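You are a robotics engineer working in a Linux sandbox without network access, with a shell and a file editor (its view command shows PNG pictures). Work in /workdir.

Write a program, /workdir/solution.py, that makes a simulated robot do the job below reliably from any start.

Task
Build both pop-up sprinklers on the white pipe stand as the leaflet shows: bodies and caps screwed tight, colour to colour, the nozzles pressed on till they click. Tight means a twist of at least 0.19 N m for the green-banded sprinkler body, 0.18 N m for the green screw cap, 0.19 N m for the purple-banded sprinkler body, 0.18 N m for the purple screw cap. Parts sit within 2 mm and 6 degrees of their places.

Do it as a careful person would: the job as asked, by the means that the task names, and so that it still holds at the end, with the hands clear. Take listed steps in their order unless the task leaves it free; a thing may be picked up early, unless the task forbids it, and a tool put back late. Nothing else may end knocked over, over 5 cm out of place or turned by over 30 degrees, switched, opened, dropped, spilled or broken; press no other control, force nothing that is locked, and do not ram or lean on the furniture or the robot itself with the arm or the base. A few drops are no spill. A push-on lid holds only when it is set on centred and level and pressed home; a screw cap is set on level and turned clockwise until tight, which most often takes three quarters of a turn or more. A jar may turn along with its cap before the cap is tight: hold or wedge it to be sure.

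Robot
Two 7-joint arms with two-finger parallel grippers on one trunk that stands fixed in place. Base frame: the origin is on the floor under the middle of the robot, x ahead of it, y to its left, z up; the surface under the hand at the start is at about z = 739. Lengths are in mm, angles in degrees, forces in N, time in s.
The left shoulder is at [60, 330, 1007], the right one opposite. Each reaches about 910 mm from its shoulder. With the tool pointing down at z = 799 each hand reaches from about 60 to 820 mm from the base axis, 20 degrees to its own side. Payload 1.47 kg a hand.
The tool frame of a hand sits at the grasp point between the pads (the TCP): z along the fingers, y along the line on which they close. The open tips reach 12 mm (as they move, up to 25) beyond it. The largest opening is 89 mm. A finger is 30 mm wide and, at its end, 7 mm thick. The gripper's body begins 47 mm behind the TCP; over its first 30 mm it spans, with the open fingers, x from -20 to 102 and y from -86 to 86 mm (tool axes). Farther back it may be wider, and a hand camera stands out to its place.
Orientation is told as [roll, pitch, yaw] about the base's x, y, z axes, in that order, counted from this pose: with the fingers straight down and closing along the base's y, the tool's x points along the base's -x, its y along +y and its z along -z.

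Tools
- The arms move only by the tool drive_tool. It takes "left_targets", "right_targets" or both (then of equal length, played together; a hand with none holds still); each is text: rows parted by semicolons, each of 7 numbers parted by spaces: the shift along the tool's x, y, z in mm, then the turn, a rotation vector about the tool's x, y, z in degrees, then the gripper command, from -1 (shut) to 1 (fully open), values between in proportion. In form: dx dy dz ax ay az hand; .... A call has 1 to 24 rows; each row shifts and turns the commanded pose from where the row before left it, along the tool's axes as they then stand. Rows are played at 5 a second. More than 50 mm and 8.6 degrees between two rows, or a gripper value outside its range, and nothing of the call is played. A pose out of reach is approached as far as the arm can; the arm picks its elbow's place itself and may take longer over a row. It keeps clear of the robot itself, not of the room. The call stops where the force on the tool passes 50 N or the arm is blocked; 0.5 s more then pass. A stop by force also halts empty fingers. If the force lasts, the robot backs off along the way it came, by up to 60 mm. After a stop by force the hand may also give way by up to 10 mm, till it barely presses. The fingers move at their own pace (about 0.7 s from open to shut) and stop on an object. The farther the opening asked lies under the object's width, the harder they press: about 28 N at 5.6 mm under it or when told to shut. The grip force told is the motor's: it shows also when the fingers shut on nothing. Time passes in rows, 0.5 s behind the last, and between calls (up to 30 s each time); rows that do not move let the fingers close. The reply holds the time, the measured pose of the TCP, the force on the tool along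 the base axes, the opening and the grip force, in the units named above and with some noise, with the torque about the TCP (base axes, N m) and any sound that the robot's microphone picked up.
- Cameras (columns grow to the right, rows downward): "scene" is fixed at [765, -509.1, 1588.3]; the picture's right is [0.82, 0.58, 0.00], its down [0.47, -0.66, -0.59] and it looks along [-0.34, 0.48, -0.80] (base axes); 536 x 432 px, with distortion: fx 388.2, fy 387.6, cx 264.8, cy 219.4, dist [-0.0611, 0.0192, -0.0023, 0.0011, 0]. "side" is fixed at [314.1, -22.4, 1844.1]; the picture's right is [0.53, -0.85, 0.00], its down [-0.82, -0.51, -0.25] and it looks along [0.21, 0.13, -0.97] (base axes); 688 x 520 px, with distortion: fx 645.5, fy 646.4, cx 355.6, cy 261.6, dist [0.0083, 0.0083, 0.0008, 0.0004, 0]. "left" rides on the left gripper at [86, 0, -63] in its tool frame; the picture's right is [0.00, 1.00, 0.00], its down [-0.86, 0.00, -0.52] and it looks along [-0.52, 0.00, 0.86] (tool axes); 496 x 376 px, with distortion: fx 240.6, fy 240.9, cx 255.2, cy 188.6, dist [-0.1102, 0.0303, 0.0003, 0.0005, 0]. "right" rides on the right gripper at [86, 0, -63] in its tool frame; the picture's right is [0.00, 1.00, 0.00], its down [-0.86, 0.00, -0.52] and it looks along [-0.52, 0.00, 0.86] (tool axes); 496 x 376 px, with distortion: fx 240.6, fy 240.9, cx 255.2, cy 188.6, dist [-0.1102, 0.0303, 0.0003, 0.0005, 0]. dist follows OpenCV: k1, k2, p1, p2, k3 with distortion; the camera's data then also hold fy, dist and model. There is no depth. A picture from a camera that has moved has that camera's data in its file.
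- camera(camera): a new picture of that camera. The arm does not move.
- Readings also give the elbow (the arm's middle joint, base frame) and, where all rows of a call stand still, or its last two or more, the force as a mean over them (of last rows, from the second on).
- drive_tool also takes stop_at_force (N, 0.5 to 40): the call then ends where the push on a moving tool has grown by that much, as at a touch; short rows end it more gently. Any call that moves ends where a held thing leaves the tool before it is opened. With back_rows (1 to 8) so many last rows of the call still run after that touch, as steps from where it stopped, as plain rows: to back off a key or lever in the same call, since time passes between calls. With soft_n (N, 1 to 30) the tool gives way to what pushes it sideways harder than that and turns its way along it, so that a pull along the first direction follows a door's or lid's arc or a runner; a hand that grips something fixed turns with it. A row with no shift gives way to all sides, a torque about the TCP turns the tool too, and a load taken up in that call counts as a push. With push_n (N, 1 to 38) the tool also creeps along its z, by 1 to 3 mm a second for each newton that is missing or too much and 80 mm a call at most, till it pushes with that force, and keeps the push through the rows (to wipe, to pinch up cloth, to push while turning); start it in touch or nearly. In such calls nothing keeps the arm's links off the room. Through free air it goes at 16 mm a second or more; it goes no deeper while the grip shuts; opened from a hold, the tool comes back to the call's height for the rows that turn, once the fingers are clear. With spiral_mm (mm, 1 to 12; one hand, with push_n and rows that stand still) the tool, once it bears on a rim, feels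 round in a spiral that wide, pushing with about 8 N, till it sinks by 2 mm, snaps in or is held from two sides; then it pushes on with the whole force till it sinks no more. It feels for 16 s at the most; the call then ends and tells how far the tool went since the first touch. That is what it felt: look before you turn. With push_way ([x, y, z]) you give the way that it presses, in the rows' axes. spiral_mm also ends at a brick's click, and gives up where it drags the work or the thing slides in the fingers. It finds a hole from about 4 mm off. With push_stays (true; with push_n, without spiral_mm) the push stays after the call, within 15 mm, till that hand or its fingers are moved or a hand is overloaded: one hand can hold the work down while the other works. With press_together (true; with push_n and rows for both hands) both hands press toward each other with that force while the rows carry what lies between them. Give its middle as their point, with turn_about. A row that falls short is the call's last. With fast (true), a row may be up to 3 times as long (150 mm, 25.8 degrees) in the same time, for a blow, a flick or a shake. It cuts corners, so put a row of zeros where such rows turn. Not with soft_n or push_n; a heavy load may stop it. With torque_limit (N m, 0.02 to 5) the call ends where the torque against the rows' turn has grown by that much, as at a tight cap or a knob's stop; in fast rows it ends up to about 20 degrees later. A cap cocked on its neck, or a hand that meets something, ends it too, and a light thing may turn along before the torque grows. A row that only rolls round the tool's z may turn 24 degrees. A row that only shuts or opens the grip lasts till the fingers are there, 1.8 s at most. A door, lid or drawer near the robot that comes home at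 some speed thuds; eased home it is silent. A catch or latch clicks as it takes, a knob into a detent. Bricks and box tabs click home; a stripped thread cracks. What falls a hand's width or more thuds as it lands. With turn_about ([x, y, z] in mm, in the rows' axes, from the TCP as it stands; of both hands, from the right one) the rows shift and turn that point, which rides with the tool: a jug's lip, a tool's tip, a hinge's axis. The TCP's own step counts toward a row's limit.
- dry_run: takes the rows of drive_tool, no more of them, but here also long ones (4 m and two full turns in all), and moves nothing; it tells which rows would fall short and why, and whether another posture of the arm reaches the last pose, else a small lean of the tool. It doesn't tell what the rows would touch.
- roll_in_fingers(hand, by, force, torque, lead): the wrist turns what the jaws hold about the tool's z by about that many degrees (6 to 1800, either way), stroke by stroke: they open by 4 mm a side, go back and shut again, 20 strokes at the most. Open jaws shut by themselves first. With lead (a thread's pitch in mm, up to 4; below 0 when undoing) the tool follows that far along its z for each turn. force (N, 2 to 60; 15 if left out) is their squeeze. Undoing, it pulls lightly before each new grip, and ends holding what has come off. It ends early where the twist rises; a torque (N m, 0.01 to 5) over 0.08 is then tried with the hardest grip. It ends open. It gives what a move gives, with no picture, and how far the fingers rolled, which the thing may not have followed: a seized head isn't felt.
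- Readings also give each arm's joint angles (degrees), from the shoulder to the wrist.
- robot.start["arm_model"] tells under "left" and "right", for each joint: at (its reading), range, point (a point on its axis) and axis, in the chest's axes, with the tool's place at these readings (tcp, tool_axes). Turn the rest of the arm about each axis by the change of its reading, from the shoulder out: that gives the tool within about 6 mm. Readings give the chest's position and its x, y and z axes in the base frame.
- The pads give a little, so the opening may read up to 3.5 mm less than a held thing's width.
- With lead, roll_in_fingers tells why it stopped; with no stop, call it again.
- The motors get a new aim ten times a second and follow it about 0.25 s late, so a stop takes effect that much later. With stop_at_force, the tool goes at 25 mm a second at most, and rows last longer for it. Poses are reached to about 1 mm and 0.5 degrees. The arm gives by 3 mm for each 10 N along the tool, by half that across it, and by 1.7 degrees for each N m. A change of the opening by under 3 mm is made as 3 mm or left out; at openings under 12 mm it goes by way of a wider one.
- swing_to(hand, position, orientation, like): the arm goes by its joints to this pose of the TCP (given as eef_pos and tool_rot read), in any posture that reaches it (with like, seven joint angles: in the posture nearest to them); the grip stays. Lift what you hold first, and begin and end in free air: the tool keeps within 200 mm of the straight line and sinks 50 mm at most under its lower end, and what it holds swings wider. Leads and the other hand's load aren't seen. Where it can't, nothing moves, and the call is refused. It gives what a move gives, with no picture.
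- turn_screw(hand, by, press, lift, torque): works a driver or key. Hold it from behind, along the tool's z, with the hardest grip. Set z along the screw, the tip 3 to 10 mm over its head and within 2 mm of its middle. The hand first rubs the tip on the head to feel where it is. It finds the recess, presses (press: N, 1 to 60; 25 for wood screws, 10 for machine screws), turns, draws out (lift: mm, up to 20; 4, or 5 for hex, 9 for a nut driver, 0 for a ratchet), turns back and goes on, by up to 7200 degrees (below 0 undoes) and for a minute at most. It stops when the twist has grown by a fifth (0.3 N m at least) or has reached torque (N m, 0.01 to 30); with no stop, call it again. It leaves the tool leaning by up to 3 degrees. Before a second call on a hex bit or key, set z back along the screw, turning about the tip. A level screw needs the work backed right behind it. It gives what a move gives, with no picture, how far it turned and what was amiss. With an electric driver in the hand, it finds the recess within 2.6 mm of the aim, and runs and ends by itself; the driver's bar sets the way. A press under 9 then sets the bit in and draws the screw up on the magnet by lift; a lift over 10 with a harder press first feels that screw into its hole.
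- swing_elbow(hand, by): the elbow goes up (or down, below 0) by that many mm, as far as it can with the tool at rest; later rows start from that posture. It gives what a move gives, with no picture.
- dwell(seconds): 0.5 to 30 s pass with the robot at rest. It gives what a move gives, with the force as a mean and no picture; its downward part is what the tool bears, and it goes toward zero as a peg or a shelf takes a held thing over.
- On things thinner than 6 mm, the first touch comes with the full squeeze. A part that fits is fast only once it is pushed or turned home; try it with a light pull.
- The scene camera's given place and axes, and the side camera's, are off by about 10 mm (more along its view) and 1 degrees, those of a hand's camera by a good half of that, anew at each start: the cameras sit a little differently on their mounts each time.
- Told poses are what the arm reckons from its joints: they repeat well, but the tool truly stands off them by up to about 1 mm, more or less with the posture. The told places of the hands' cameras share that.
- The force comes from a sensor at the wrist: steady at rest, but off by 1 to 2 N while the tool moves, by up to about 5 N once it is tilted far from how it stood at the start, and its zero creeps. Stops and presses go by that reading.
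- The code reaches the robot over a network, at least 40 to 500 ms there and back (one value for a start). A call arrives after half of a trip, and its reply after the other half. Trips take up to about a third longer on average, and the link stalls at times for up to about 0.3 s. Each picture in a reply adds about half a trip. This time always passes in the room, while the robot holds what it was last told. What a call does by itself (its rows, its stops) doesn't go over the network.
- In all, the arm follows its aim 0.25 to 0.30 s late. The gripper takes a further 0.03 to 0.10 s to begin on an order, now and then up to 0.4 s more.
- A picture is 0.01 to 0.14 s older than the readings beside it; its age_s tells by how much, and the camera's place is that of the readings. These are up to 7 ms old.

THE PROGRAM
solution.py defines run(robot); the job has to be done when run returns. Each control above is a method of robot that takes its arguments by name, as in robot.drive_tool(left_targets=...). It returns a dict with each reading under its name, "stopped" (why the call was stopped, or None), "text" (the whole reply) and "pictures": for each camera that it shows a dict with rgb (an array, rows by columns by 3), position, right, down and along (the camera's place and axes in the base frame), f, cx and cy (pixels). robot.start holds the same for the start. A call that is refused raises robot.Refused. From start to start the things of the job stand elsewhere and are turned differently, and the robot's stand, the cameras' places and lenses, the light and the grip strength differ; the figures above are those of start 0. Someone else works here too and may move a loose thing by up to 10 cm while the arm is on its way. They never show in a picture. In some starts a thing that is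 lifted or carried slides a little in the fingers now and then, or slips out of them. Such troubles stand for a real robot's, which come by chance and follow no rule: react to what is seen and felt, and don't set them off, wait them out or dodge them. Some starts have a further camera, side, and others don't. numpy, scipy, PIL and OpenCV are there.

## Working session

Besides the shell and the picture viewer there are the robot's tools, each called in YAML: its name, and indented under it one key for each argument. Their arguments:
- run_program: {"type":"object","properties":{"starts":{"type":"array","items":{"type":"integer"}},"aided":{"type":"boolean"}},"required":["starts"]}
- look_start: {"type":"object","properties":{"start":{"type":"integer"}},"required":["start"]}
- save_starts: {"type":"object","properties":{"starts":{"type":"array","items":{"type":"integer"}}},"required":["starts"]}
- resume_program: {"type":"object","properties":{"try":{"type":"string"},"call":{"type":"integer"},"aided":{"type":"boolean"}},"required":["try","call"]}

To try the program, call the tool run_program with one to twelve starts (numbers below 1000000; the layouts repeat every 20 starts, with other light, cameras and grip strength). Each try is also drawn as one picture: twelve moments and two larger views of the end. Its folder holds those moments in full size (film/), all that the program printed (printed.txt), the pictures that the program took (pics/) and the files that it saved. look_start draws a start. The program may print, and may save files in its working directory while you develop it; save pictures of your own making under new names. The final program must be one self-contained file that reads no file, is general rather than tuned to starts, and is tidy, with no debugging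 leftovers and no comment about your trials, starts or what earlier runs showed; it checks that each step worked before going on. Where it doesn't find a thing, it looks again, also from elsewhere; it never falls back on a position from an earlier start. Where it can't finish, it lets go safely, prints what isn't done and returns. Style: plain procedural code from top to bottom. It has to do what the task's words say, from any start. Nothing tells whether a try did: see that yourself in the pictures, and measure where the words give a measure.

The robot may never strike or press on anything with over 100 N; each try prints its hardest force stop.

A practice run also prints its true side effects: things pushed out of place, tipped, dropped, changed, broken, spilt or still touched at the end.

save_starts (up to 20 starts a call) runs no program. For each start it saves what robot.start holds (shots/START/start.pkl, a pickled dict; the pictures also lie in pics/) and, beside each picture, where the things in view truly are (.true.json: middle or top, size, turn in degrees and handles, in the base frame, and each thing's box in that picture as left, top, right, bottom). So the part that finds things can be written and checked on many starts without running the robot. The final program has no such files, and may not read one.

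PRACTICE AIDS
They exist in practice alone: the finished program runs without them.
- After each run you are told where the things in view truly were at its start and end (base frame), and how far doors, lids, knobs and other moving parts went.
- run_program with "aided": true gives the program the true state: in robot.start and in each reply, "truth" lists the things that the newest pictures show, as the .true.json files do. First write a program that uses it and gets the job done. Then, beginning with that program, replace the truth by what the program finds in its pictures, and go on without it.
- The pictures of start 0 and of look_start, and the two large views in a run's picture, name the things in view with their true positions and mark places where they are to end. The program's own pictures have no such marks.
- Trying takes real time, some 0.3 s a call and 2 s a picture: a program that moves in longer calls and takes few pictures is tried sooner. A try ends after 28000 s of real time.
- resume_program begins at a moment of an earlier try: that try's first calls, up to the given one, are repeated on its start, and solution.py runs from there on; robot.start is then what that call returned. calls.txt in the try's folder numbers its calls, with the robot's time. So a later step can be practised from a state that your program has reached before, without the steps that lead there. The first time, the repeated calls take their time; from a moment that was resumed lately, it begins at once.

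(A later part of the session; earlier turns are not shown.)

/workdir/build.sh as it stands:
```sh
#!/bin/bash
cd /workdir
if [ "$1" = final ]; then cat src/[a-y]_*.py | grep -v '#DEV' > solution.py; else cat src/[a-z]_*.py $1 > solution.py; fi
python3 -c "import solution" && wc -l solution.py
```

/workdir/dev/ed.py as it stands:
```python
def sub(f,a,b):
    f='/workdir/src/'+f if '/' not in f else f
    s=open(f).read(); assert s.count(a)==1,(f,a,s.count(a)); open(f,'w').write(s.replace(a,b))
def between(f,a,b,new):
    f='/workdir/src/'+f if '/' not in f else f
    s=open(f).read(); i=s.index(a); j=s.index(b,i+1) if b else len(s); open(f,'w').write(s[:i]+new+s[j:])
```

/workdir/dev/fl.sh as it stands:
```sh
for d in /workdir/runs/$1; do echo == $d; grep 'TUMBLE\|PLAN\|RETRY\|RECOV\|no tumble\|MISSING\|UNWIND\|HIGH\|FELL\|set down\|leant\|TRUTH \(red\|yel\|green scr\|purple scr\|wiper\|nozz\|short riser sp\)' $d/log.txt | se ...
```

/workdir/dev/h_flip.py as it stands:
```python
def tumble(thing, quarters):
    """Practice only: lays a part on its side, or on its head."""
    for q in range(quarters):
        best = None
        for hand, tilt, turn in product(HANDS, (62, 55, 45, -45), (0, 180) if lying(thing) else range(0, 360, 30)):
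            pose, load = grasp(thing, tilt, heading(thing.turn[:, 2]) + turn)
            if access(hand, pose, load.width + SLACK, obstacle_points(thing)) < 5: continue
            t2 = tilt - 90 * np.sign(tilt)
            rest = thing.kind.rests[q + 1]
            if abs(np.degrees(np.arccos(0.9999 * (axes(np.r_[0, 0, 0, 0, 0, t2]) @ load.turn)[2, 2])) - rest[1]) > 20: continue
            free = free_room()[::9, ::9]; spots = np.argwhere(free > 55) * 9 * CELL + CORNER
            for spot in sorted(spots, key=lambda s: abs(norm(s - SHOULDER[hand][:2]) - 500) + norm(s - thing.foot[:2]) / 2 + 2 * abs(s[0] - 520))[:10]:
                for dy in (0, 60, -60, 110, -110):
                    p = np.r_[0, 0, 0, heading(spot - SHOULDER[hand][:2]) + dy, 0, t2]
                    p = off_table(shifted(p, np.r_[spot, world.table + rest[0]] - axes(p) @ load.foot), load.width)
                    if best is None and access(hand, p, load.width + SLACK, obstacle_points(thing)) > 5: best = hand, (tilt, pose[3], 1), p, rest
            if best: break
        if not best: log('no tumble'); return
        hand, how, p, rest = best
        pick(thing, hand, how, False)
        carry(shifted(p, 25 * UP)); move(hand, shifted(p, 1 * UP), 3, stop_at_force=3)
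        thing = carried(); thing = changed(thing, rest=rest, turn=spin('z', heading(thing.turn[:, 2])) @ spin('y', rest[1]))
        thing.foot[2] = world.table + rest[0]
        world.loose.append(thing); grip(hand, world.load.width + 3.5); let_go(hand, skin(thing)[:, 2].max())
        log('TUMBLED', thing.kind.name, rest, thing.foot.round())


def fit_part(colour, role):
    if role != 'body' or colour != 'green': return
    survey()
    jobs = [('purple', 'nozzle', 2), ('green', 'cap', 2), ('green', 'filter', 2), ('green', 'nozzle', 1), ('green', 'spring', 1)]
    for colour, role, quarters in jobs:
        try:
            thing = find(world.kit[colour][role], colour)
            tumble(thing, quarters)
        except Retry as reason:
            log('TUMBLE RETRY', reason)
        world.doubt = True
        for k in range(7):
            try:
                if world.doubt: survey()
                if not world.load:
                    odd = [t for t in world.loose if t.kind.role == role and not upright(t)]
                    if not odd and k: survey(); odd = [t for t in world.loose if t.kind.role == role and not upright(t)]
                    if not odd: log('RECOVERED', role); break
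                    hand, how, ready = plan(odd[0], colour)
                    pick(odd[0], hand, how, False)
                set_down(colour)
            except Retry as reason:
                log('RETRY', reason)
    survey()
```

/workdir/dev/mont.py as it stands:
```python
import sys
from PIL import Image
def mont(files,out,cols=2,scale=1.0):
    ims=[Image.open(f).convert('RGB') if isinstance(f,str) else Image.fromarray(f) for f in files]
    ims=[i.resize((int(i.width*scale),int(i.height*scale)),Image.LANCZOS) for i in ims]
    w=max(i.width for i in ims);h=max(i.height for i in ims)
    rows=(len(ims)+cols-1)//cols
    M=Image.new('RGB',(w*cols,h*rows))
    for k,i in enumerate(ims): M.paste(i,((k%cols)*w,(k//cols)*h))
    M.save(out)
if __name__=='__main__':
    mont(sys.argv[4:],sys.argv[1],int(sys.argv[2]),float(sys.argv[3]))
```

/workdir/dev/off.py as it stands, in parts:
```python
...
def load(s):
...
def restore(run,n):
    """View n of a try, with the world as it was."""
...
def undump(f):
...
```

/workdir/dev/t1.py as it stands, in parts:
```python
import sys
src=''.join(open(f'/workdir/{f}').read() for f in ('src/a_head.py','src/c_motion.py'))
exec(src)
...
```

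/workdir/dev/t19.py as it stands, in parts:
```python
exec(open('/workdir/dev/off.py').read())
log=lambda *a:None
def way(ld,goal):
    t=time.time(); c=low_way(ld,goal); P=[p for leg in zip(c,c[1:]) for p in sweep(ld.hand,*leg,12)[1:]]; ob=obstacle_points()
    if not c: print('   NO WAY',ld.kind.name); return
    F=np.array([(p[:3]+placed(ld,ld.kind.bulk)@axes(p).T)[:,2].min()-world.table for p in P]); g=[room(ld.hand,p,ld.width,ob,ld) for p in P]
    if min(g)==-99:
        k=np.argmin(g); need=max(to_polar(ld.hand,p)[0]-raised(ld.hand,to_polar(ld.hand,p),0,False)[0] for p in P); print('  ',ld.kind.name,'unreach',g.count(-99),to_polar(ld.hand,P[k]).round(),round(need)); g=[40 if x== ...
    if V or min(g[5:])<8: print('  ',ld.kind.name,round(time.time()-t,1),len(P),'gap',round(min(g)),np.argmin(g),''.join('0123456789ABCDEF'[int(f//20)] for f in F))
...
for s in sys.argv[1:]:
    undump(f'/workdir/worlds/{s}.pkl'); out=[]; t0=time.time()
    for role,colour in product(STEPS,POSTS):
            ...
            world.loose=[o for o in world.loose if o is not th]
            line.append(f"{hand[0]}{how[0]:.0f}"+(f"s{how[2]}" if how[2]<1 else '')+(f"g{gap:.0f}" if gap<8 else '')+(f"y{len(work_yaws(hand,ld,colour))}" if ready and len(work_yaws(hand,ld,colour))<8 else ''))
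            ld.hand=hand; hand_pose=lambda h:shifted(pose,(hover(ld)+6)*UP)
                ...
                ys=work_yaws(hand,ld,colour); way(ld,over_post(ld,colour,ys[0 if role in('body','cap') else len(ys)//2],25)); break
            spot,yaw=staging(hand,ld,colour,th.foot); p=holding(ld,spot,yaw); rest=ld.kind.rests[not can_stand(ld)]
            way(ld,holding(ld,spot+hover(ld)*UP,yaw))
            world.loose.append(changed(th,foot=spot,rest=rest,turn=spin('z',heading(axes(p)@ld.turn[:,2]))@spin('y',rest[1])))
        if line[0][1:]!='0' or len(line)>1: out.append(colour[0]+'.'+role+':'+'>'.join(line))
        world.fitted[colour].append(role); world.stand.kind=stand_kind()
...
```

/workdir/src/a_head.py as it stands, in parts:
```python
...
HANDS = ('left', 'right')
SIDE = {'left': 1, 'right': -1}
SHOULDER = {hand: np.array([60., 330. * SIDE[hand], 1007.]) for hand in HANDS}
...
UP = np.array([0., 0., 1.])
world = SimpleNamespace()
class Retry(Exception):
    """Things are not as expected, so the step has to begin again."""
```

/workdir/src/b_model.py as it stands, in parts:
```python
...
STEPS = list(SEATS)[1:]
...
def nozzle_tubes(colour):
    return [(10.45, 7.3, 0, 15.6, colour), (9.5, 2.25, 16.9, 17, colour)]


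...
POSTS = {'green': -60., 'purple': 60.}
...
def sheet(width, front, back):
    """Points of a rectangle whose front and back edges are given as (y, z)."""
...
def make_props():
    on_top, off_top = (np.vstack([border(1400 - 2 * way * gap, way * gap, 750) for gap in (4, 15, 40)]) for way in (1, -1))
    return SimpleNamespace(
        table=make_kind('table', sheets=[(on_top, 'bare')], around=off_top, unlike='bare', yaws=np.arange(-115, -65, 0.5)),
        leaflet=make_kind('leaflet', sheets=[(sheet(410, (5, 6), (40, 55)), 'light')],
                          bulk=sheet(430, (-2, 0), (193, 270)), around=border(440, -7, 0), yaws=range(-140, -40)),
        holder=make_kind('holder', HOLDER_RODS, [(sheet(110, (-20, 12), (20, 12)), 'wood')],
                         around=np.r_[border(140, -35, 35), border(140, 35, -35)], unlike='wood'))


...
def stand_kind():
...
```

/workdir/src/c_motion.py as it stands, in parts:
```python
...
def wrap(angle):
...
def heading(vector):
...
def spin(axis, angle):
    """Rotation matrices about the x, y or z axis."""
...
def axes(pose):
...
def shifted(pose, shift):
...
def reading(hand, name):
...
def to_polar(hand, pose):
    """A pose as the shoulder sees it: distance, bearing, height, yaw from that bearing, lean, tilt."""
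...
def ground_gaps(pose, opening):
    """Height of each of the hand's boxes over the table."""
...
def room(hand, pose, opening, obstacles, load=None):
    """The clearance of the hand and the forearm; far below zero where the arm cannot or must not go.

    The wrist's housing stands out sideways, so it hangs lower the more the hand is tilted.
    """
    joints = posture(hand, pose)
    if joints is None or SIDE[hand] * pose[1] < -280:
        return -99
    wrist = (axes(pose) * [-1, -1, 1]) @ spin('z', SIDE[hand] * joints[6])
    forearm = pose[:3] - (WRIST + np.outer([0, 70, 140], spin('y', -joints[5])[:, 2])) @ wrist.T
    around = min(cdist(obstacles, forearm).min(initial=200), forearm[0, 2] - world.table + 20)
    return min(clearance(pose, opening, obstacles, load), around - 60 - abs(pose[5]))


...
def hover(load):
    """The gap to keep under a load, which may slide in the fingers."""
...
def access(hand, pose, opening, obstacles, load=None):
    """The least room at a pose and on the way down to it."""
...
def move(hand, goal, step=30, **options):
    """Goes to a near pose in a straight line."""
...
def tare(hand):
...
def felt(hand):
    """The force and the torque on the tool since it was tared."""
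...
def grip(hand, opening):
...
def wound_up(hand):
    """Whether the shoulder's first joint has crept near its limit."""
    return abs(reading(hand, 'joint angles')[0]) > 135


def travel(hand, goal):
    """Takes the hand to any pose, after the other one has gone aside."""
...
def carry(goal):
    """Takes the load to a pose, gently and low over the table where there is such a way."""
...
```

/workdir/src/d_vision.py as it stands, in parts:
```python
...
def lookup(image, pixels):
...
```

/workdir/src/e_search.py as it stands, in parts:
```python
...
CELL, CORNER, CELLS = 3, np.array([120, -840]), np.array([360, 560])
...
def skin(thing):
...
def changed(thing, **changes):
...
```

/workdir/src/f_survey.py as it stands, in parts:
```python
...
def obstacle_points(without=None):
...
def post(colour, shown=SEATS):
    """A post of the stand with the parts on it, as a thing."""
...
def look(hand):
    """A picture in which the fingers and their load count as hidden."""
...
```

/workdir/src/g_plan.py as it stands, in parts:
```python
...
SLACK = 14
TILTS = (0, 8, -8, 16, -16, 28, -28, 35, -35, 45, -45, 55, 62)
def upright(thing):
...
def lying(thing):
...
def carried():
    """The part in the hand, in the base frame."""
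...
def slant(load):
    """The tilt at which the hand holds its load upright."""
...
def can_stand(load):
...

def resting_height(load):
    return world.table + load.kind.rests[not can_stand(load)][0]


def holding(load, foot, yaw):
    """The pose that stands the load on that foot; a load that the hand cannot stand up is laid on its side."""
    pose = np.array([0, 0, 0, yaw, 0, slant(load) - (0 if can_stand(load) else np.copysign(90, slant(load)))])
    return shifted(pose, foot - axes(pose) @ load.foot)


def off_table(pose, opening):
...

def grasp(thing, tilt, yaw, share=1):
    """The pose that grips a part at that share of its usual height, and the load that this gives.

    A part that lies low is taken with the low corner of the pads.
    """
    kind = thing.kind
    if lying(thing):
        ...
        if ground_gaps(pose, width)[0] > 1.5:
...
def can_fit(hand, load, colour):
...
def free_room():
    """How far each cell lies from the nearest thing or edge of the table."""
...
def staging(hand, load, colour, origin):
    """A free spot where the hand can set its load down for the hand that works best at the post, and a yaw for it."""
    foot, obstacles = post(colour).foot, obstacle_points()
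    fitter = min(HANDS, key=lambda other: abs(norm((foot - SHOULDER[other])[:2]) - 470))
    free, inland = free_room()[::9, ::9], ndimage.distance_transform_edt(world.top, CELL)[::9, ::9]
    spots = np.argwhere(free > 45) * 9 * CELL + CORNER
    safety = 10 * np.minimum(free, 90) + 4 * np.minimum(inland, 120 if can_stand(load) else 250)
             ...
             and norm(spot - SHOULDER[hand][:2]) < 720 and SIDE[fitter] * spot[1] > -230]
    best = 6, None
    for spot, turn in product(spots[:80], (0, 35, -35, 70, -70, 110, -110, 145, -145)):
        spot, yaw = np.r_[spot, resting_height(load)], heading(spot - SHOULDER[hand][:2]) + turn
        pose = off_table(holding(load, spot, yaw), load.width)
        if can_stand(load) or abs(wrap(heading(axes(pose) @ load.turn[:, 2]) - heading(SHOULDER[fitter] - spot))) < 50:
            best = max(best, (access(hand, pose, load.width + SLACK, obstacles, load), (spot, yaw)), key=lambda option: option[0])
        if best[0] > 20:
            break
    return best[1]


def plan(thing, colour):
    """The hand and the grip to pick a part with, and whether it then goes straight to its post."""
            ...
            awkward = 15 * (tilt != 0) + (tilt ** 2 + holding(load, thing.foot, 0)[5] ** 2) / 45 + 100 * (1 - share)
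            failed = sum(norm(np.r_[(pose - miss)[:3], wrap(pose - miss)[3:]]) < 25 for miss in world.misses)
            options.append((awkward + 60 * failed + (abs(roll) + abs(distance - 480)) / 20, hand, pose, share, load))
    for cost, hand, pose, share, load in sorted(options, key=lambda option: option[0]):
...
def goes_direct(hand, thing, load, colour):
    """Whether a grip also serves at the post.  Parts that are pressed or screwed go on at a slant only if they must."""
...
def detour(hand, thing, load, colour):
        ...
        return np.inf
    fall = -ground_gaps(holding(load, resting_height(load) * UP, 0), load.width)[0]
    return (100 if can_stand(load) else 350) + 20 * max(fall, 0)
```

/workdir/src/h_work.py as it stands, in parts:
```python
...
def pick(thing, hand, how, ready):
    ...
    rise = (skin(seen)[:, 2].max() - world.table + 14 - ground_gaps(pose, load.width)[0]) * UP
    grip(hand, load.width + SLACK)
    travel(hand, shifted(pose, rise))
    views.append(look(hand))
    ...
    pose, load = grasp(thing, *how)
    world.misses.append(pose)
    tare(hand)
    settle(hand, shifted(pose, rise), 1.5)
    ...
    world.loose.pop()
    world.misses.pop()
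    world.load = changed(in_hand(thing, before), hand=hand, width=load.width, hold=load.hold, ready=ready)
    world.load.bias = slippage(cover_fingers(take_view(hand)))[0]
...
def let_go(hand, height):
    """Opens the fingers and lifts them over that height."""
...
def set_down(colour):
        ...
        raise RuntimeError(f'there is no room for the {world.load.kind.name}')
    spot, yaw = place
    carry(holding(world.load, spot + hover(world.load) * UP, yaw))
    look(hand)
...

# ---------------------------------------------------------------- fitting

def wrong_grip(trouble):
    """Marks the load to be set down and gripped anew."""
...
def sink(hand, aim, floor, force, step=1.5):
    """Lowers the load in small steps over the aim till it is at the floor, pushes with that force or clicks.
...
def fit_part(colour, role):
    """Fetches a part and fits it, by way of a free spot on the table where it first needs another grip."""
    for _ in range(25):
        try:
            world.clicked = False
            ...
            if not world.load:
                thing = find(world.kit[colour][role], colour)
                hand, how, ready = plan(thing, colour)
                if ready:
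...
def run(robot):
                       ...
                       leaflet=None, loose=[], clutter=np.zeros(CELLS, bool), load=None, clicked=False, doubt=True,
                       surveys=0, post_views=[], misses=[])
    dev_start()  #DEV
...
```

```bash
cd /workdir && cat > /tmp/e.py <<'EOF'
exec(open('/workdir/dev/ed.py').read())
sub('b_model.py',"    return [(10.45, 7.3, 0, 15.6, colour), (9.5, 2.25, 16.9, 17, colour)]","""    return [(10.25, 7.6, 0, 11.4, colour), (10.25, 0, 11.4, 13.4, colour), (10.25, 0, 13.4, 16.3, colour),
            (9.5, 2.25, 16.9, 17, colour)]""")
sub('c_motion.py',"""    around = min(cdist""","""    if forearm[0, 0] < 215 and SIDE[hand] * forearm[0, 1] < 0:
        return -99
    around = min(cdist""")
between('g_plan.py',"def resting_height(","def holding(","")
sub('g_plan.py',"def grasp(",'''def laid(load, spot, yaw):
    """The pose that sets the load down on a spot of the table, and the part as it then rests."""
    rest = load.kind.rests[not can_stand(load)]
    foot = np.r_[spot, world.table + rest[0]]
    pose = holding(load, foot, yaw)
    turn = spin('z', heading(axes(pose) @ load.turn[:, 2])) @ spin('y', rest[1])
    return pose, changed(load, rest=rest, foot=foot, turn=turn)


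def grasp(''')
between('g_plan.py',"    best = 6, None","        if best[0] > 20",'''    best = 6, None
    for spot, turn in product(spots[:80], (0, 35, -35, 70, -70, 110, -110, 145, -145)):
        yaw = heading(spot - SHOULDER[hand][:2]) + turn
        pose, part = laid(load, spot, yaw)
        gap = access(hand, off_table(pose, load.width), load.width + SLACK, obstacles, load)
        if lying(part) and gap > best[0]:
            next_grip, _ = grasp(part, 55, heading(-part.turn[:, 2]))
            gap = min(gap, max(access(other, next_grip, load.width + SLACK, obstacles) for other in HANDS))
        if gap > best[0]:
            best = gap, (spot, yaw)
''')
sub('g_plan.py','''    """A free spot where the hand can set its load down for the hand that works best at the post, and a yaw for it."""
''','''    """A free spot where the hand can set its load down for the hand that works best at the post, and a yaw for it.

    A part that is laid on its side keeps far from the table's edge, and leaves room for a grip that stands it up.
    """
''')
sub('g_plan.py',"holding(load, resting_height(load) * UP, 0)","laid(load, (0, 0), 0)[0]")
between('h_work.py',"    spot, yaw = place\n","\n\n# ---------------------------------------------------------------- fitting",'''    carry(shifted(laid(world.load, *place)[0], hover(world.load) * UP))
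    look(hand)
    pose, thing = laid(world.load, *place)
    tare(hand)
    if not move(hand, shifted(off_table(pose, thing.width), 3 * UP), 3, stop_at_force=4):
        sink(hand, thing.foot, thing.foot[2] - 25, 2)
    log('  set down', (carried().foot - thing.foot).round(1), felt(hand)[0].round(1))  #DEV
    grip(hand, thing.width + 3.5)
    world.loose.append(thing)
    let_go(hand, skin(thing)[:, 2].max())
''')
sub('h_work.py',"    world.misses.append(pose)\n","")
sub('h_work.py',"    world.misses.pop()\n","")
sub('h_work.py',"""    grip(hand, load.width + SLACK)
    travel(hand, shifted(pose, rise))""","""    world.tried.append(pose)
    grip(hand, load.width + SLACK)
    travel(hand, shifted(pose, rise))""")
sub('h_work.py',"misses=[]","tried=[]")
sub('g_plan.py',"failed = sum(norm(np.r_[(pose - miss)[:3], wrap(pose - miss)[3:]]) < 25 for miss in world.misses)","repeats = sum(norm(np.r_[(pose - old)[:3], wrap(pose - old)[3:]]) < 25 for old in world.tried)")
sub('g_plan.py',"60 * failed","60 * repeats")
sub('h_work.py','''another grip."""
    for _ in range(25):''','''another grip."""
    world.tried = []
    for _ in range(25):''')
sub('h_work.py',", tried=[]","")
s=open('/workdir/dev/off.py').read().replace('misses','tried'); open('/workdir/dev/off.py','w').write(s)
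s=open('/workdir/dev/h_flip.py').read().replace("        try:\n            thing = find","        world.tried = []\n        try:\n            thing = find").replace("(62, 55, 45, -45)","(55, 45, -45, 35, -35)"); open('/workdir/dev/h_flip.py','w').write(s)
between('/workdir/dev/t19.py',"            spot,yaw=staging","        if line[0]","""            p,part=laid(ld,*staging(hand,ld,colour,th.foot)); way(ld,shifted(p,hover(ld)*UP)); world.loose.append(part)
""")
sub('/workdir/dev/t19.py',"    t=time.time(); c=low_way","    if not os.environ.get('W'): return\n    t=time.time(); c=low_way")
EOF
python3 /tmp/e.py; cat > dev/t42.py <<'EOF'
# random fallen parts: can the planner bring them upright?
exec(open('/workdir/dev/off.py').read())
log=lambda *a:None
rng=np.random.default_rng(int(sys.argv[1]))
for s in sys.argv[2:]:
    out=[]; t0=time.time()
    for role,ri in (('body',1),('stem',1),('spring',1),('seal',2),('cap',1),('cap',2),('filter',1),('nozzle',1),('nozzle',2)):
        undump(f'/workdir/worlds/{s}.pkl'); done=STEPS[:STEPS.index(role)]; colour=rng.choice(list(POSTS))
        world.fitted={c:['post']+done for c in POSTS}; world.stand.kind=stand_kind(); k=world.kit[colour][role]
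        world.loose=[t for t in world.loose if t.kind.role not in done and t.kind is not k]
        free=free_room()
        while True:
            spot=post(colour).foot[:2]+rng.normal(0,110,2); rest=k.rests[ri]
            th=SimpleNamespace(kind=k,rest=rest,foot=np.r_[spot,world.table+rest[0]],turn=spin('z',rng.uniform(0,360))@spin('y',rest[1]))
            if lookup(free.T,(skin(th)[:,:2]-CORNER)/CELL).min()>0: break
        line=[f'{role}{ri}@{lookup(free.T,(skin(th)[:,:2]-CORNER)/CELL).min():.0f}']; world.loose.append(th)
        for n in range(6):
            try: hand,how,ready=plan(th,colour)
            except Retry: line.append(f'FAIL{th.foot[:2].round()}'); break
            pose,ld=grasp(th,*how); world.tried.append(pose); world.loose.pop()
            line.append(f"{hand[0]}{how[0]:.0f}"+(f"s{how[2]}" if how[2]<1 else ''))
            if ready: break
            p,th=laid(ld,*staging(hand,ld,colour,th.foot)); world.loose.append(th)
        out.append('>'.join(line))
    print(s,round(time.time()-t0),*out,flush=True)
EOF
(OMP_NUM_THREADS=1 timeout 560 python3 dev/t42.py 1 21 22 23 24 25 26 32 33 36 37 > /tmp/n1.txt 2>&1 &  OMP_NUM_THREADS=1 timeout 560 python3 dev/t42.py 2 47 48 49 55 70 71 74 78 79 > /tmp/n2.txt 2>&1; wait); cat /tmp/n1.txt /tmp/n2.txt | cut -c1-330 | head -50
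```

```text
21 486 body1@8>l35>l0 stem1@8>l45 spring1@40>l45 seal2@4>l62>l55>l0 cap1@55>r-35>l0 cap2@3>r55>r55>l0 filter1@30>r45 nozzle1@73>r0>r62>r0 nozzle2@60>l62>l62>l0
47 446 body1@7>r28s0.7>r0 stem1@57>l35 spring1@7>r0>l45 seal2@12>l62>l62>l0 cap1@9>r16s0.45>l55>r0 cap2@38>l55>l55>l0 filter1@44>l45 nozzle1@54>l0>r62>l0 nozzle2@59>l62>r62>r0
```

```bash
cd /workdir && cat > /tmp/e.py <<'EOF'
exec(open('/workdir/dev/ed.py').read())
between('g_plan.py',"def plan(",None,'''def goes_direct(hand, thing, load, colour):
    """Whether a grip also serves at the post.  Parts that are pressed or screwed go on at a slant only if they must."""
    if abs(slant(load)) > 1 and load.kind.role not in ('stem', 'spring', 'filter'):
        if not upright(thing) or any(can_fit(other, grasp(thing, 0, 0)[1], colour) for other in HANDS):
            return False
    return can_fit(hand, load, colour)


def grip_options(thing):
    """All grips of a part with their costs, each for setting it down on the way and for going straight to the post."""
    turns, shares = ((0, 180), (1, 0.7, 0.45, 0.2)) if lying(thing) else (range(0, 360, 15), [1])
    for hand, tilt, turn, share in product(HANDS, TILTS, turns, shares):
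        pose, load = grasp(thing, tilt, heading(thing.turn[:, 2]) + turn, share)
        distance, _, _, roll, _, _ = to_polar(hand, pose)
        release, _ = laid(load, (0, 0), 0)
        fall = max(-ground_gaps(release, load.width)[0], 0)
        repeats = sum(norm(np.r_[(pose - old)[:3], wrap(pose - old)[3:]]) < 25 for old in world.tried)
        cost = (15 * (tilt != 0) + (tilt ** 2 + release[5] ** 2) / 45 + (abs(roll) + abs(distance - 480)) / 20
                + 100 * (1 - share) + 60 * repeats)
        if abs(slant(load)) < 156:
            yield cost + (100 if can_stand(load) else 400) + 20 * fall, False, hand, pose, share, load
        if share == 1 and can_stand(load):
            yield cost, True, hand, pose, share, load


def plan(thing, colour):
    """The hand and the grip to pick a part with, and whether it then goes straight to its post."""
    obstacles, works, best = obstacle_points(thing), {}, (np.inf, None)
    for cost, direct, hand, pose, share, load in sorted(grip_options(thing), key=lambda option: option[0]):
        key = direct, hand, round(slant(load)), share
        if cost >= best[0] or not works.get(key, True):
            continue
        gap = access(hand, pose, load.width + SLACK, obstacles)
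        cost += max(14 - gap, 0) ** 2
        if gap < 1 or cost >= best[0]:
            continue
        if key not in works:
            works[key] = goes_direct(hand, thing, load, colour) if direct else staging(hand, load, colour, thing.foot)
        if works[key]:
            best = cost, (hand, (pose[5], pose[3], share), direct)
    if best[1] is None:
        world.doubt = True
        raise Retry(f'no hand can get at the {thing.kind.name}')
    log('PLAN', thing.kind.name, thing.foot.round(), round(best[0]), best[1])  #DEV
    return best[1]
''')
EOF
python3 /tmp/e.py; (OMP_NUM_THREADS=1 timeout 560 python3 dev/t42.py 1 21 22 23 24 25 26 32 33 36 37 > /tmp/n1.txt 2>&1 &  OMP_NUM_THREADS=1 timeout 560 python3 dev/t42.py 2 47 48 49 55 70 71 74 78 79 > /tmp/n2.txt 2>&1; wait); cat /tmp/n1.txt /tmp/n2.txt | cut -c1-330 | head -50
```

```text
21 19 body1@8>l35>l0 stem1@8>l45 spring1@40>l45 seal2@4>l62>l55>l0 cap1@55>r-35>l0 cap2@3>r55>r55>l0 filter1@30>r45 nozzle1@73>r0>r62>r0 nozzle2@60>l62>l62>l0
22 34 body1@11>l-35s0.7>l0 stem1@17>l-28s0.2>l0 spring1@49>l-28s0.45>l0 seal2@54>l62>l55>l0 cap1@49>l0>l55>l0 cap2@52>l55>l-35>l0 filter1@50>l35 nozzle1@17>l62>l0 nozzle2@34>l62>l62>l0
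23 19 body1@33>l16s0.7>l35>r0 stem1@44>l28>l45 spring1@64>r0>r45 seal2@30>l62>l62>l0 cap1@54>l-35>l0 cap2@41>r55>r-35>r0 filter1@39>l45 nozzle1@69>r0>l62>l0 nozzle2@61>r62>l62>r0
24 34 body1@22>l-28s0.45>l0 stem1@13>l45 spring1@34>r45 seal2@47>r62>r55>l0 cap1@40>r0>l55>l0 cap2@9>l55>l-35>l0 filter1@16>FAIL[509. 117.] nozzle1@4>r62s0.2>r62>r0 nozzle2@16>r55>r62>l0
25 47 body1@27>l35>r0 stem1@27>FAIL[555.  12.] spring1@6>r0>l45 seal2@20>r55>r62>r0 cap1@42>l-35>r0 cap2@47>r55>r55>r0 filter1@21>r45 nozzle1@92>r55>r0 nozzle2@72>r62>r62>r0
26 34 body1@13>r45>l0 stem1@25>l28 spring1@15>r0>r45 seal2@51>l62>r62>l0 cap1@19>l-35>l0 cap2@3>r55>l55>r0 filter1@45>l45 nozzle1@69>l55>l0 nozzle2@24>l62>l62>l0
32 27 body1@8>r45>r0 stem1@4>r-35s0.45>l0 spring1@41>l0>l45 seal2@24>l62>l55>l0 cap1@42>l55>r0 cap2@22>l55>l-35>l0 filter1@38>l8>l45 nozzle1@9>FAIL[411. 137.] nozzle2@47>r62>r62>r0
33 19 body1@28>r35s0.7>r0 stem1@8>l45 spring1@16>FAIL[717. 210.] seal2@21>l62>l62>l0 cap1@48>r0>r-35>r0 cap2@9>l55>r55>l0 filter1@36>l35 nozzle1@38>l0>l62>l0 nozzle2@15>r62>l62>r0
36 27 body1@48>r-28s0.2>r0 stem1@9>r28 spring1@21>r16s0.7>r45 seal2@18>r62>r62>r0 cap1@54>r55>r0 cap2@43>r55>r-35>r0 filter1@13>r-28s0.45>r45 nozzle1@3>FAIL[686. -48.] nozzle2@15>r62>r62>r0
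37 39 body1@3>r-35>r0 stem1@6>l35 spring1@18>r35 seal2@9>l62>r55>r0 cap1@35>l55>r0 cap2@7>r-28>r55>r0 filter1@26>l35s0.2>r45 nozzle1@34>l-35>r0 nozzle2@28>r-35>r62>r0
47 34 body1@7>r28s0.7>r0 stem1@57>l35 spring1@7>r0>l45 seal2@12>l62>l62>l0 cap1@9>r-28s0.7>l0 cap2@38>l55>l55>l0 filter1@44>l45 nozzle1@54>l-35>l0 nozzle2@59>l62>r62>r0
48 40 body1@21>r0>r45>l0 stem1@33>l-28s0.45>l0 spring1@18>l45 seal2@65>r55>l55>l0 cap1@12>r0>r55>l0 cap2@45>l55>r-35>r0 filter1@4>r-8s0.2>r45 nozzle1@18>r-28>r0 nozzle2@64>r62>r55>l0
49 41 body1@24>r45>l0 stem1@3>r-28s0.7>l0 spring1@39>l45 seal2@17>r62>l62>l0 cap1@15>l0s0.45>l55>l0 cap2@3>l55>l-35>l0 filter1@92>l28 nozzle1@6>FAIL[589. 191.] nozzle2@41>l55>l55>l0
55 41 body1@3>l28>r0 stem1@26>l45 spring1@36>r45 seal2@73>l55>r55>r0 cap1@25>l-28>l0 cap2@67>l55>l55>l0 filter1@58>l45 nozzle1@39>l62>l0 nozzle2@66>l55>r62>r0
70 41 body1@12>l45s0.7>l0 stem1@4>l45 spring1@88>l45 seal2@38>l55>l55>l0 cap1@6>l-28>r0 cap2@80>l55>l55>l0 filter1@57>l35 nozzle1@15>FAIL[599. 183.] nozzle2@15>r62>l62>l0
71 19 body1@21>r-28>l0 stem1@70>l45 spring1@15>l45 seal2@9>l62>l55>l0 cap1@11>l-8>l-35>l0 cap2@30>r55>r55>r0 filter1@7>l-16s0.7>l0 nozzle1@112>l0>l62>l0 nozzle2@31>l62>l62>l0
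74 37 body1@9>l35>l0 stem1@36>l-28s0.2>l0 spring1@23>l8>l45 seal2@49>l62>l62>l0 cap1@45>r0>r55>l0 cap2@13>l55>l55>l0 filter1@19>l45 nozzle1@51>l62>l0 nozzle2@9>l55>l62>l0
78 34 body1@9>r35>l0 stem1@12>l16s0.7>l45 spring1@24>l45 seal2@15>l62>r62>r0 cap1@17>r-35>r0 cap2@30>r55>l55>r0 filter1@9>r16 nozzle1@60>l62>r0 nozzle2@15>r62>r62>r0
79 30 body1@12>l35>l0 stem1@22>r45 spring1@48>l45 seal2@45>r62>r55>l0 cap1@39>l16>r55>l0 cap2@109>l55>l55>l0 filter1@33>r45 nozzle1@3>l62>r0 nozzle2@3>FAIL[484. 207.]
```

```bash
cd /workdir && sed -i "s/('green', 'filter', 2), ('green', 'nozzle', 1), ('green', 'spring', 1)\]/('green', 'nozzle', 1)]/" dev/h_flip.py && ./build.sh dev/h_flip.py
```

```text
1816 solution.py
```

run_program:
  starts: [48,49,74,78]
  aided: true

```text
start 48: the program ran to its end; ended at 1220 s after 642 calls; force stops 0; side effects: none; picture: runs/025_start48/film.png
truly, at the start (base frame, mm): white pipe stand middle [458.0, 99.0, 762.0], turned -90.0 degrees; short riser stem middle [642.0, 138.0, 785.0], turned 82.0 degrees; short riser spring middle [400.0, 344.0, 766.0], turned -143.0 degrees; wiper seal middle [278.0, 324.0, 743.0], turned 5.0 degrees; nozzle filter middle [333.0, 196.0, 747.0], turned -118.0 degrees; tall riser stem middle [278.0, 104.0, 803.0], turned -175.0 degrees; tall riser spring middle [379.0, -273.0, 795.0], turned -95.0 degrees; wiper seal middle [509.0, -137.0, 743.0], turned -145.0 degrees; nozzle filter middle [282.0, -376.0, 747.0], turned -114.0 degrees; green-banded sprinkler body middle [478.0, 477.0, 755.0], turned 172.0 degrees; green screw cap middle [463.0, 395.0, 745.0], turned 130.0 degrees; yellow spray nozzle middle [277.0, 151.0, 744.0], turned -170.0 degrees; purple-banded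 sprinkler body middle [560.0, -325.0, 755.0], turned -83.0 degrees; purple screw cap middle [424.0, -87.0, 745.0], turned -111.0 degrees; red spray nozzle middle [324.0, 91.0, 744.0], turned -26.0 degrees; wooden parts holder middle [381.0, -243.0, 755.0], turned -95.0 degrees
truly, at the end (base frame, mm): white pipe stand middle [458.0, 99.0, 762.0], turned -90.0 degrees; short riser stem middle [642.0, 138.0, 785.0], turned 82.0 degrees; short riser spring middle [400.0, 344.0, 766.0], turned -143.0 degrees; wiper seal middle [278.0, 324.0, 743.0], turned 5.0 degrees; nozzle filter middle [333.0, 196.0, 747.0], turned -118.0 degrees; tall riser stem middle [278.0, 104.0, 803.0], turned -175.0 degrees; tall riser spring middle [379.0, -273.0, 795.0], turned -95.0 degrees; wiper seal middle [509.0, -137.0, 743.0], turned -145.0 degrees; nozzle filter middle [282.0, -376.0, 747.0], turned -114.0 degrees; green-banded sprinkler body middle [478.0, 477.0, 755.0], turned 172.0 degrees; green screw cap middle [525.0, 320.0, 745.0], turned -56.0 degrees; yellow spray nozzle middle [528.0, 591.0, 744.0], turned -8.0 degrees; purple-banded sprinkler body middle [560.0, -325.0, 755.0], turned -83.0 degrees; purple screw cap middle [424.0, -87.0, 745.0], turned -111.0 degrees; red spray nozzle middle [525.0, 108.0, 744.0], turned -3.0 degrees; wooden parts holder middle [323.0, 427.0, 755.0], turned -89.0 degrees
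Both sprinklers are built.

start 49: the program ran to its end; ended at 964 s after 518 calls; force stops 0; side effects: none; picture: runs/025_start49/film.png
truly, at the start (base frame, mm): white pipe stand middle [553.0, 222.0, 759.0], turned -81.0 degrees; short riser stem middle [411.0, 402.0, 782.0], turned -17.0 degrees; short riser spring middle [282.0, 417.0, 763.0], turned 149.0 degrees; wiper seal middle [494.0, 420.0, 740.0], turned -147.0 degrees; nozzle filter middle [318.0, 258.0, 744.0], turned 71.0 degrees; tall riser stem middle [611.0, 30.0, 800.0], turned -178.0 degrees; tall riser spring middle [482.0, -223.0, 792.0], turned -70.0 degrees; wiper seal middle [655.0, -32.0, 740.0], turned -170.0 degrees; nozzle filter middle [640.0, -62.0, 744.0], turned -178.0 degrees; green-banded sprinkler body middle [513.0, 554.0, 751.0], turned 49.0 degrees; green screw cap middle [391.0, 255.0, 742.0], turned 33.0 degrees; yellow spray nozzle middle [420.0, 497.0, 741.0], turned 30.0 degrees; purple-banded sprinkler body middle [649.0, -150.0, 751.0], turned 79.0 degrees; purple screw cap middle [761.0, -18.0, 742.0], turned 112.0 degrees; red spray nozzle middle [704.0, 161.0, 741.0], turned 5.0 degrees; wooden parts holder middle [472.0, -194.0, 752.0], turned -70.0 degrees
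truly, at the end (base frame, mm): white pipe stand middle [553.0, 222.0, 759.0], turned -81.0 degrees; short riser stem middle [411.0, 402.0, 782.0], turned -17.0 degrees; short riser spring middle [282.0, 417.0, 763.0], turned 149.0 degrees; wiper seal middle [494.0, 420.0, 740.0], turned -147.0 degrees; nozzle filter middle [318.0, 258.0, 744.0], turned 71.0 degrees; tall riser stem middle [611.0, 30.0, 800.0], turned -178.0 degrees; tall riser spring middle [482.0, -223.0, 792.0], turned -70.0 degrees; wiper seal middle [655.0, -32.0, 740.0], turned -170.0 degrees; nozzle filter middle [640.0, -62.0, 744.0], turned -178.0 degrees; green-banded sprinkler body middle [513.0, 554.0, 751.0], turned 49.0 degrees; green screw cap middle [417.0, 213.0, 742.0], turned -65.0 degrees; yellow spray nozzle middle [420.0, 497.0, 741.0], turned 30.0 degrees; purple-banded sprinkler body middle [649.0, -150.0, 751.0], turned 79.0 degrees; purple screw cap middle [761.0, -18.0, 742.0], turned 112.0 degrees; red spray nozzle middle [518.0, 41.0, 741.0], turned -3.0 degrees; wooden parts holder middle [343.0, 538.0, 752.0], turned -78.0 degrees
Both sprinklers are built.

start 74: the program ran to its end; ended at 1799 s after 886 calls; force stops 0; side effects: none; picture: runs/025_start74/film.png
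truly, at the start (base frame, mm): white pipe stand middle [574.0, 239.0, 776.0], turned -83.0 degrees; short riser stem middle [711.0, 277.0, 799.0], turned 54.0 degrees; short riser spring middle [514.0, 578.0, 779.0], turned -98.0 degrees; wiper seal middle [408.0, 229.0, 756.0], turned 52.0 degrees; nozzle filter middle [563.0, 437.0, 760.0], turned -47.0 degrees; tall riser stem middle [608.0, -171.0, 816.0], turned 13.0 degrees; tall riser spring middle [489.0, -168.0, 809.0], turned -68.0 degrees; wiper seal middle [452.0, -270.0, 756.0], turned -97.0 degrees; nozzle filter middle [382.0, 84.0, 760.0], turned -33.0 degrees; green-banded sprinkler body middle [544.0, 497.0, 768.0], turned 177.0 degrees; green screw cap middle [758.0, 153.0, 758.0], turned 24.0 degrees; yellow spray nozzle middle [412.0, 397.0, 758.0], turned -139.0 degrees; purple-banded sprinkler body middle [780.0, -144.0, 768.0], turned 44.0 degrees; purple screw cap middle [616.0, 42.0, 758.0], turned 61.0 degrees; red spray nozzle middle [769.0, 70.0, 758.0], turned 9.0 degrees; wooden parts holder middle [478.0, -140.0, 768.0], turned -68.0 degrees
truly, at the end (base frame, mm): white pipe stand middle [574.0, 239.0, 776.0], turned -83.0 degrees; short riser stem middle [711.0, 277.0, 799.0], turned 54.0 degrees; short riser spring middle [514.0, 578.0, 779.0], turned -98.0 degrees; wiper seal middle [408.0, 229.0, 756.0], turned 52.0 degrees; nozzle filter middle [563.0, 437.0, 760.0], turned -47.0 degrees; tall riser stem middle [608.0, -171.0, 816.0], turned 13.0 degrees; tall riser spring middle [489.0, -168.0, 809.0], turned -68.0 degrees; wiper seal middle [452.0, -270.0, 756.0], turned -97.0 degrees; nozzle filter middle [382.0, 84.0, 760.0], turned -33.0 degrees; green-banded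 sprinkler body middle [544.0, 497.0, 768.0], turned 177.0 degrees; green screw cap middle [471.0, 186.0, 758.0], turned 16.0 degrees; yellow spray nozzle middle [525.0, 699.0, 758.0], turned -82.0 degrees; purple-banded sprinkler body middle [780.0, -144.0, 768.0], turned 44.0 degrees; purple screw cap middle [616.0, 42.0, 758.0], turned 61.0 degrees; red spray nozzle middle [498.0, -3.0, 758.0], turned -68.0 degrees; wooden parts holder middle [430.0, 516.0, 768.0], turned -86.0 degrees
Both sprinklers are built.

start 78: the program ran to its end; ended at 1072 s after 536 calls; force stops 0; side effects: none; picture: runs/025_start78/film.png
truly, at the start (base frame, mm): white pipe stand middle [676.0, 34.0, 768.0], turned -109.0 degrees; short riser stem middle [828.0, 253.0, 791.0], turned -82.0 degrees; short riser spring middle [605.0, 271.0, 771.0], turned 141.0 degrees; wiper seal middle [765.0, 322.0, 748.0], turned -40.0 degrees; nozzle filter middle [541.0, 463.0, 752.0], turned -102.0 degrees; tall riser stem middle [450.0, -418.0, 808.0], turned -6.0 degrees; tall riser spring middle [359.0, -370.0, 801.0], turned -91.0 degrees; wiper seal middle [521.0, -267.0, 748.0], turned -32.0 degrees; nozzle filter middle [644.0, -326.0, 752.0], turned -138.0 degrees; green-banded sprinkler body middle [466.0, 217.0, 760.0], turned -139.0 degrees; green screw cap middle [502.0, 92.0, 750.0], turned -18.0 degrees; yellow spray nozzle middle [491.0, 350.0, 750.0], turned 55.0 degrees; purple-banded sprinkler body middle [420.0, -199.0, 760.0], turned -150.0 degrees; purple screw cap middle [448.0, -16.0, 750.0], turned 176.0 degrees; red spray nozzle middle [536.0, -145.0, 750.0], turned 146.0 degrees; wooden parts holder middle [548.0, 335.0, 760.0],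 turned -104.0 degrees
truly, at the end (base frame, mm): white pipe stand middle [676.0, 34.0, 768.0], turned -109.0 degrees; short riser stem middle [828.0, 253.0, 791.0], turned -82.0 degrees; short riser spring middle [605.0, 271.0, 771.0], turned 141.0 degrees; wiper seal middle [765.0, 322.0, 748.0], turned -40.0 degrees; nozzle filter middle [541.0, 463.0, 752.0], turned -102.0 degrees; tall riser stem middle [450.0, -418.0, 808.0], turned -6.0 degrees; tall riser spring middle [359.0, -370.0, 801.0], turned -91.0 degrees; wiper seal middle [521.0, -267.0, 748.0], turned -32.0 degrees; nozzle filter middle [644.0, -326.0, 752.0], turned -138.0 degrees; green-banded sprinkler body middle [466.0, 217.0, 760.0], turned -139.0 degrees; green screw cap middle [552.0, 77.0, 750.0], turned 109.0 degrees; yellow spray nozzle middle [539.0, 530.0, 750.0], turned -174.0 degrees; purple-banded sprinkler body middle [420.0, -199.0, 760.0], turned -150.0 degrees; purple screw cap middle [448.0, -16.0, 750.0], turned 176.0 degrees; red spray nozzle middle [545.0, 208.0, 750.0], turned -163.0 degrees; wooden parts holder middle [360.0, -340.0, 760.0], turned -91.0 degrees
Both sprinklers are built.
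```

```bash
cd /workdir && bash dev/fl.sh '025*' | grep -v UNWIND | head -130
```

```text
== /workdir/runs/025_start48
[20] TUMBLED red nozzle (10.25, 90) [525. 132. 746.]
[21] TRUTH red nozzle [525, 108, 744] -3 0 [736, 753]
[22] TUMBLE RETRY the red nozzle is not where it was
[34] RECOVERED nozzle
[38] TUMBLED green cap (22.75, 90) [525. 321. 758.]
[38] no tumble
[39] TRUTH green cap [533, 310, 759] 89 90 [731, 787]
[50] PLAN green cap [524. 309. 759.] 210 ('left', (-35, -1, 1), False)
[55] set down [0.1 0.3 1. ] [0.4 1.1 2.6]
[56] TRUTH green cap [525, 320, 745] -56 0 [736, 754]
[67] RECOVERED cap
[71] TUMBLED yellow nozzle (10.25, 90) [526. 564. 746.]
[72] TRUTH yellow nozzle [533, 565, 746] 120 90 [732, 761]
[83] PLAN yellow nozzle [525. 562. 745.] 367 ('left', (-35, 26, 1), False)
[88] set down [0.3 0.3 5.8] [-1.4 0.1 4.5]
[89] TRUTH yellow nozzle [528, 591, 744] -8 0 [736, 753]
[100] RECOVERED nozzle
== /workdir/runs/025_start49
[20] TUMBLED red nozzle (10.25, 90) [525. 25. 744.]
[20] no tumble
[21] TRUTH red nozzle [518, 41, 741] -3 0 [733, 750]
[32] RECOVERED nozzle
[36] TUMBLED green cap (22.75, 90) [525. -30. 756.]
[36] no tumble
[37] TRUTH green cap [519, -35, 756] 122 90 [729, 783]
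[48] PLAN green cap [527. -30. 756.] 218 ('left', (55, 32, 1), False)
[53] set down [ 0.5 -0.2 -0.6] [-1.6 -0.1 6.9]
[54] TRUTH green cap [417, 213, 742] -65 0 [733, 751]
[65] RECOVERED cap
[68] TUMBLE RETRY the left arm met something on its way to the yellow nozzle
[80] RECOVERED nozzle
== /workdir/runs/025_start74
[20] TUMBLED red nozzle (10.25, 90) [525. 23. 759.]
[21] TRUTH red nozzle [531, 25, 760] -63 90 [746, 774]
[24] TUMBLED red nozzle (17, 180) [470. -3. 766.]
[25] TRUTH red nozzle [476, -8, 758] 171 180 [749, 766]
[36] PLAN red nozzle [476. -7. 765.] 607 ('right', (62, 326, 1), False)
[41] set down [ 0.6 -0.2 1.5] [ 1. -0.1 2.5]
[41] PLAN red nozzle [498. -3. 759.] 299 ('right', (62, 326, 1), False)
[42] TRUTH red nozzle [491, 0, 760] -124 92 [745, 775]
[46] set down [-0. 0.2 0.7] [-0.6 -0.6 2.8]
[47] TRUTH red nozzle [498, -3, 758] -68 0 [749, 766]
[58] RECOVERED nozzle
[62] TUMBLED green cap (22.75, 90) [443. 50. 772.]
[63] TRUTH green cap [452, 46, 772] -126 90 [743, 800]
[66] TUMBLED green cap (18, 180) [552. -84. 767.]
[67] TRUTH green cap [556, -80, 758] -138 180 [749, 767]
[78] PLAN green cap [556. -80. 767.] 517 ('right', (55, -45, 1), False)
[83] set down [0.8 0.4 0.6] [ 0.2 -0.8 4.3]
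[83] PLAN green cap [444. 159. 772.] 216 ('left', (55, 301, 1), False)
[84] TRUTH green cap [441, 168, 772] -152 90 [743, 800]
[88] set down [ 0.4 -0.3 0.5] [-0.3 0.2 2.6]
[88] FELL SHORT left [ 610. 530. 1070. 15. 0. 0.] [ 580. 375. 1013. 45. -0. 1.] [ -9.3 51.
[88] FELL SHORT left [ 450. 605. 1090. 35. 0. 0.] [ 511. 521. 1062. 39. -0. 1.] [ -26.2 40
[89] TRUTH green cap [471, 186, 758] 16 0 [749, 767]
[100] RECOVERED cap
[104] TUMBLED yellow nozzle (10.25, 90) [525. 672. 759.]
[105] TRUTH yellow nozzle [527, 679, 760] 11 90 [747, 772]
[116] PLAN yellow nozzle [535. 680. 759.] 285 ('left', (55, 12, 1), False)
[118] RETRY the yellow nozzle lies otherwise than it seemed
[118] PLAN yellow nozzle [529. 671. 759.] 280 ('left', (55, 282, 1), False)
[123] set down [ 0.2 -0.3 2.2] [ 0.6 -1.4 2.3]
[124] TRUTH yellow nozzle [525, 699, 758] -82 0 [749, 766]
[135] RECOVERED nozzle
== /workdir/runs/025_start78
[20] TUMBLED red nozzle (10.25, 90) [551. 187. 751.]
[20] no tumble
[21] TRUTH red nozzle [545, 208, 750] -163 0 [741, 758]
[32] RECOVERED nozzle
[36] TUMBLED green cap (22.75, 90) [579. 50. 763.]
[36] no tumble
[37] TRUTH green cap [575, 60, 764] 172 90 [738, 791]
[48] PLAN green cap [573. 51. 764.] 218 ('left', (55, 262, 1), False)
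[53] set down [ 1. -0.1 2.6] [-1.6 0.3 4.6]
[54] TRUTH green cap [552, 77, 750] 109 0 [741, 759]
[65] RECOVERED cap
[69] TUMBLED yellow nozzle (10.25, 90) [552. 537. 751.]
[70] TRUTH yellow nozzle [539, 530, 750] -174 0 [741, 758]
[81] RECOVERED nozzle
```

```bash
cd /workdir && grep -A9 'p88\]   set down' runs/025_start74/log.txt | cut -c1-250; cat > dev/t43.py <<'EOF'
exec(open('/workdir/dev/off.py').read())
ims=[]
for run,n in (('025_start49',68),('024_start49',103)):
    v=restore(run,n); th=world.loose[-1]; p,ld=grasp(th,v.pose[5],v.pose[3]); print(v.pose,p,ground_gaps(p,35))
    for t in [world.stand]+world.loose[:-1]:
        g=room('left',p,35,skin(t))
        if g<room('left',p,35,skin(world.leaflet)): print(t.kind.name,t.foot,g)
    print([(t.foot.round(),round(heading(t.turn[:,0]))) for t in world.loose if t.kind.role=='holder'])
    ims+= [restore(run,n-1).image.astype(np.uint8),restore(run,n-2).image.astype(np.uint8)]
mont(ims[:2],'v/a.png',2,1)
EOF
OMP_NUM_THREADS=1 python3 dev/t43.py;  grep -B2 'met something' runs/025_start49/log.txt | cut -c1-120
```

```text
[1081 p88]   set down [ 0.4 -0.3  0.5] [-0.3  0.2  2.6]
[1095 p88] FELL SHORT left [ 610.  530. 1070.   15.    0.    0.] [ 580.  375. 1013.   45.   -0.    1.] [  -9.3   51.    16.3   34.5  167.2  -94.7 -135. ] None
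[1095 p88] UNWIND [  -9.3   51.    16.3   34.5  167.2  -94.7 -135. ]
[1101 p88] FELL SHORT left [ 450.  605. 1090.   35.    0.    0.] [ 511.  521. 1062.   39.   -0.    1.] [ -26.2   40.     8.4   44.5  174.6  -94.7 -161.5] None
[1114 p89]   TRUTH green screw cap [471.0, 186.0, 758.0] 16.0 0 [749.0, 767.0]
[1223 p100]    survey green body [543. 497. 768.] 90 score 0.62 0.9 1.66 err 0.8 
[1223 p100]    survey purple body [ 780. -144.  768.] 90 score 0.61 0.81 1.44 err 0.1 
[1223 p100]    survey green cap [471. 186. 758.] 0 score 0.63 0.88 1.76 err 0.1 
[1223 p100]    survey purple cap [616.  42. 758.] 0 score 0.66 0.9 1.82 err 0.2 
[1223 p100]    survey yellow nozzle [412. 397. 757.] 0 score 0.84 0.85 1.79 err 0.5 
[413.  504.1 791.9 -48.7  -0.   55.1] [413.62 504.48 762.35 -48.7    0.    55.1 ] [ 2.3   8.59 31.38 38.6  72.36 84.08]
holder [343.43 537.7  732.58] 5.290773964422577
[(array([ 472., -194.,  733.]), 110), (array([343., 538., 733.]), -78)]
[412.5  502.8  790.6  -33.81  -0.29  55.  ] [412.11 502.34 761.71 -33.81   0.    55.  ] [ 1.88  8.19 31.05 38.35 72.01 83.99]
holder [343.4  537.77 732.12] 5.906706459907205
[(array([ 472., -194.,  732.]), 110), (array([343., 538., 732.]), -78)]
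[720 p68]   low [0.   0.01 0.05] z 0.29 0.76 0.75 1.0
[722 p68]   >> stopped in row 6 (left hand): the force on the tool changed by as much as was asked; the commanded pose n
[723 p68] TUMBLE RETRY the left arm met something on its way to the yellow nozzle
```

```bash
cd /workdir && cat > /tmp/e.py <<'EOF'
exec(open('/workdir/dev/ed.py').read())
sub('c_motion.py','''    """Whether the shoulder's first joint has crept near its limit."""
    return abs(reading(hand, 'joint angles')[0]) > 135''','''    """Whether the shoulder or the forearm has turned nearly to its limit."""
    return abs(reading(hand, 'joint angles')[[0, 4]]).max() > 140''')
sub('b_model.py',"""(20, 12)), 'wood')],
""","""(20, 12)), 'wood')],
                         bulk=np.r_[sheet(122, (-26, 12), (26, 12)), sheet(76, (-8, 38), (8, 38))],
""")
EOF
python3 /tmp/e.py; grep -n "skin(thing)" src/*.py | cut -c1-160
```

```text
src/e_search.py:109:def skin(thing):
src/e_search.py:153:    if np.mean(lookup(free, project(view, skin(thing)))) < 0.4:
src/f_survey.py:59:                     + [skin(thing) for thing in (world.stand, world.leaflet, *world.loose) if thing and thing is not without])
src/f_survey.py:75:        cover(masked, skin(thing))
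src/f_survey.py:203:    samples = [lookup(colours_of(view), project(view, skin(thing))).mean(0) for view in views]
src/h_work.py:9:    near = ndimage.maximum_filter(footprint(skin(thing)), 15)
src/h_work.py:115:    let_go(hand, skin(thing)[:, 2].max())
```

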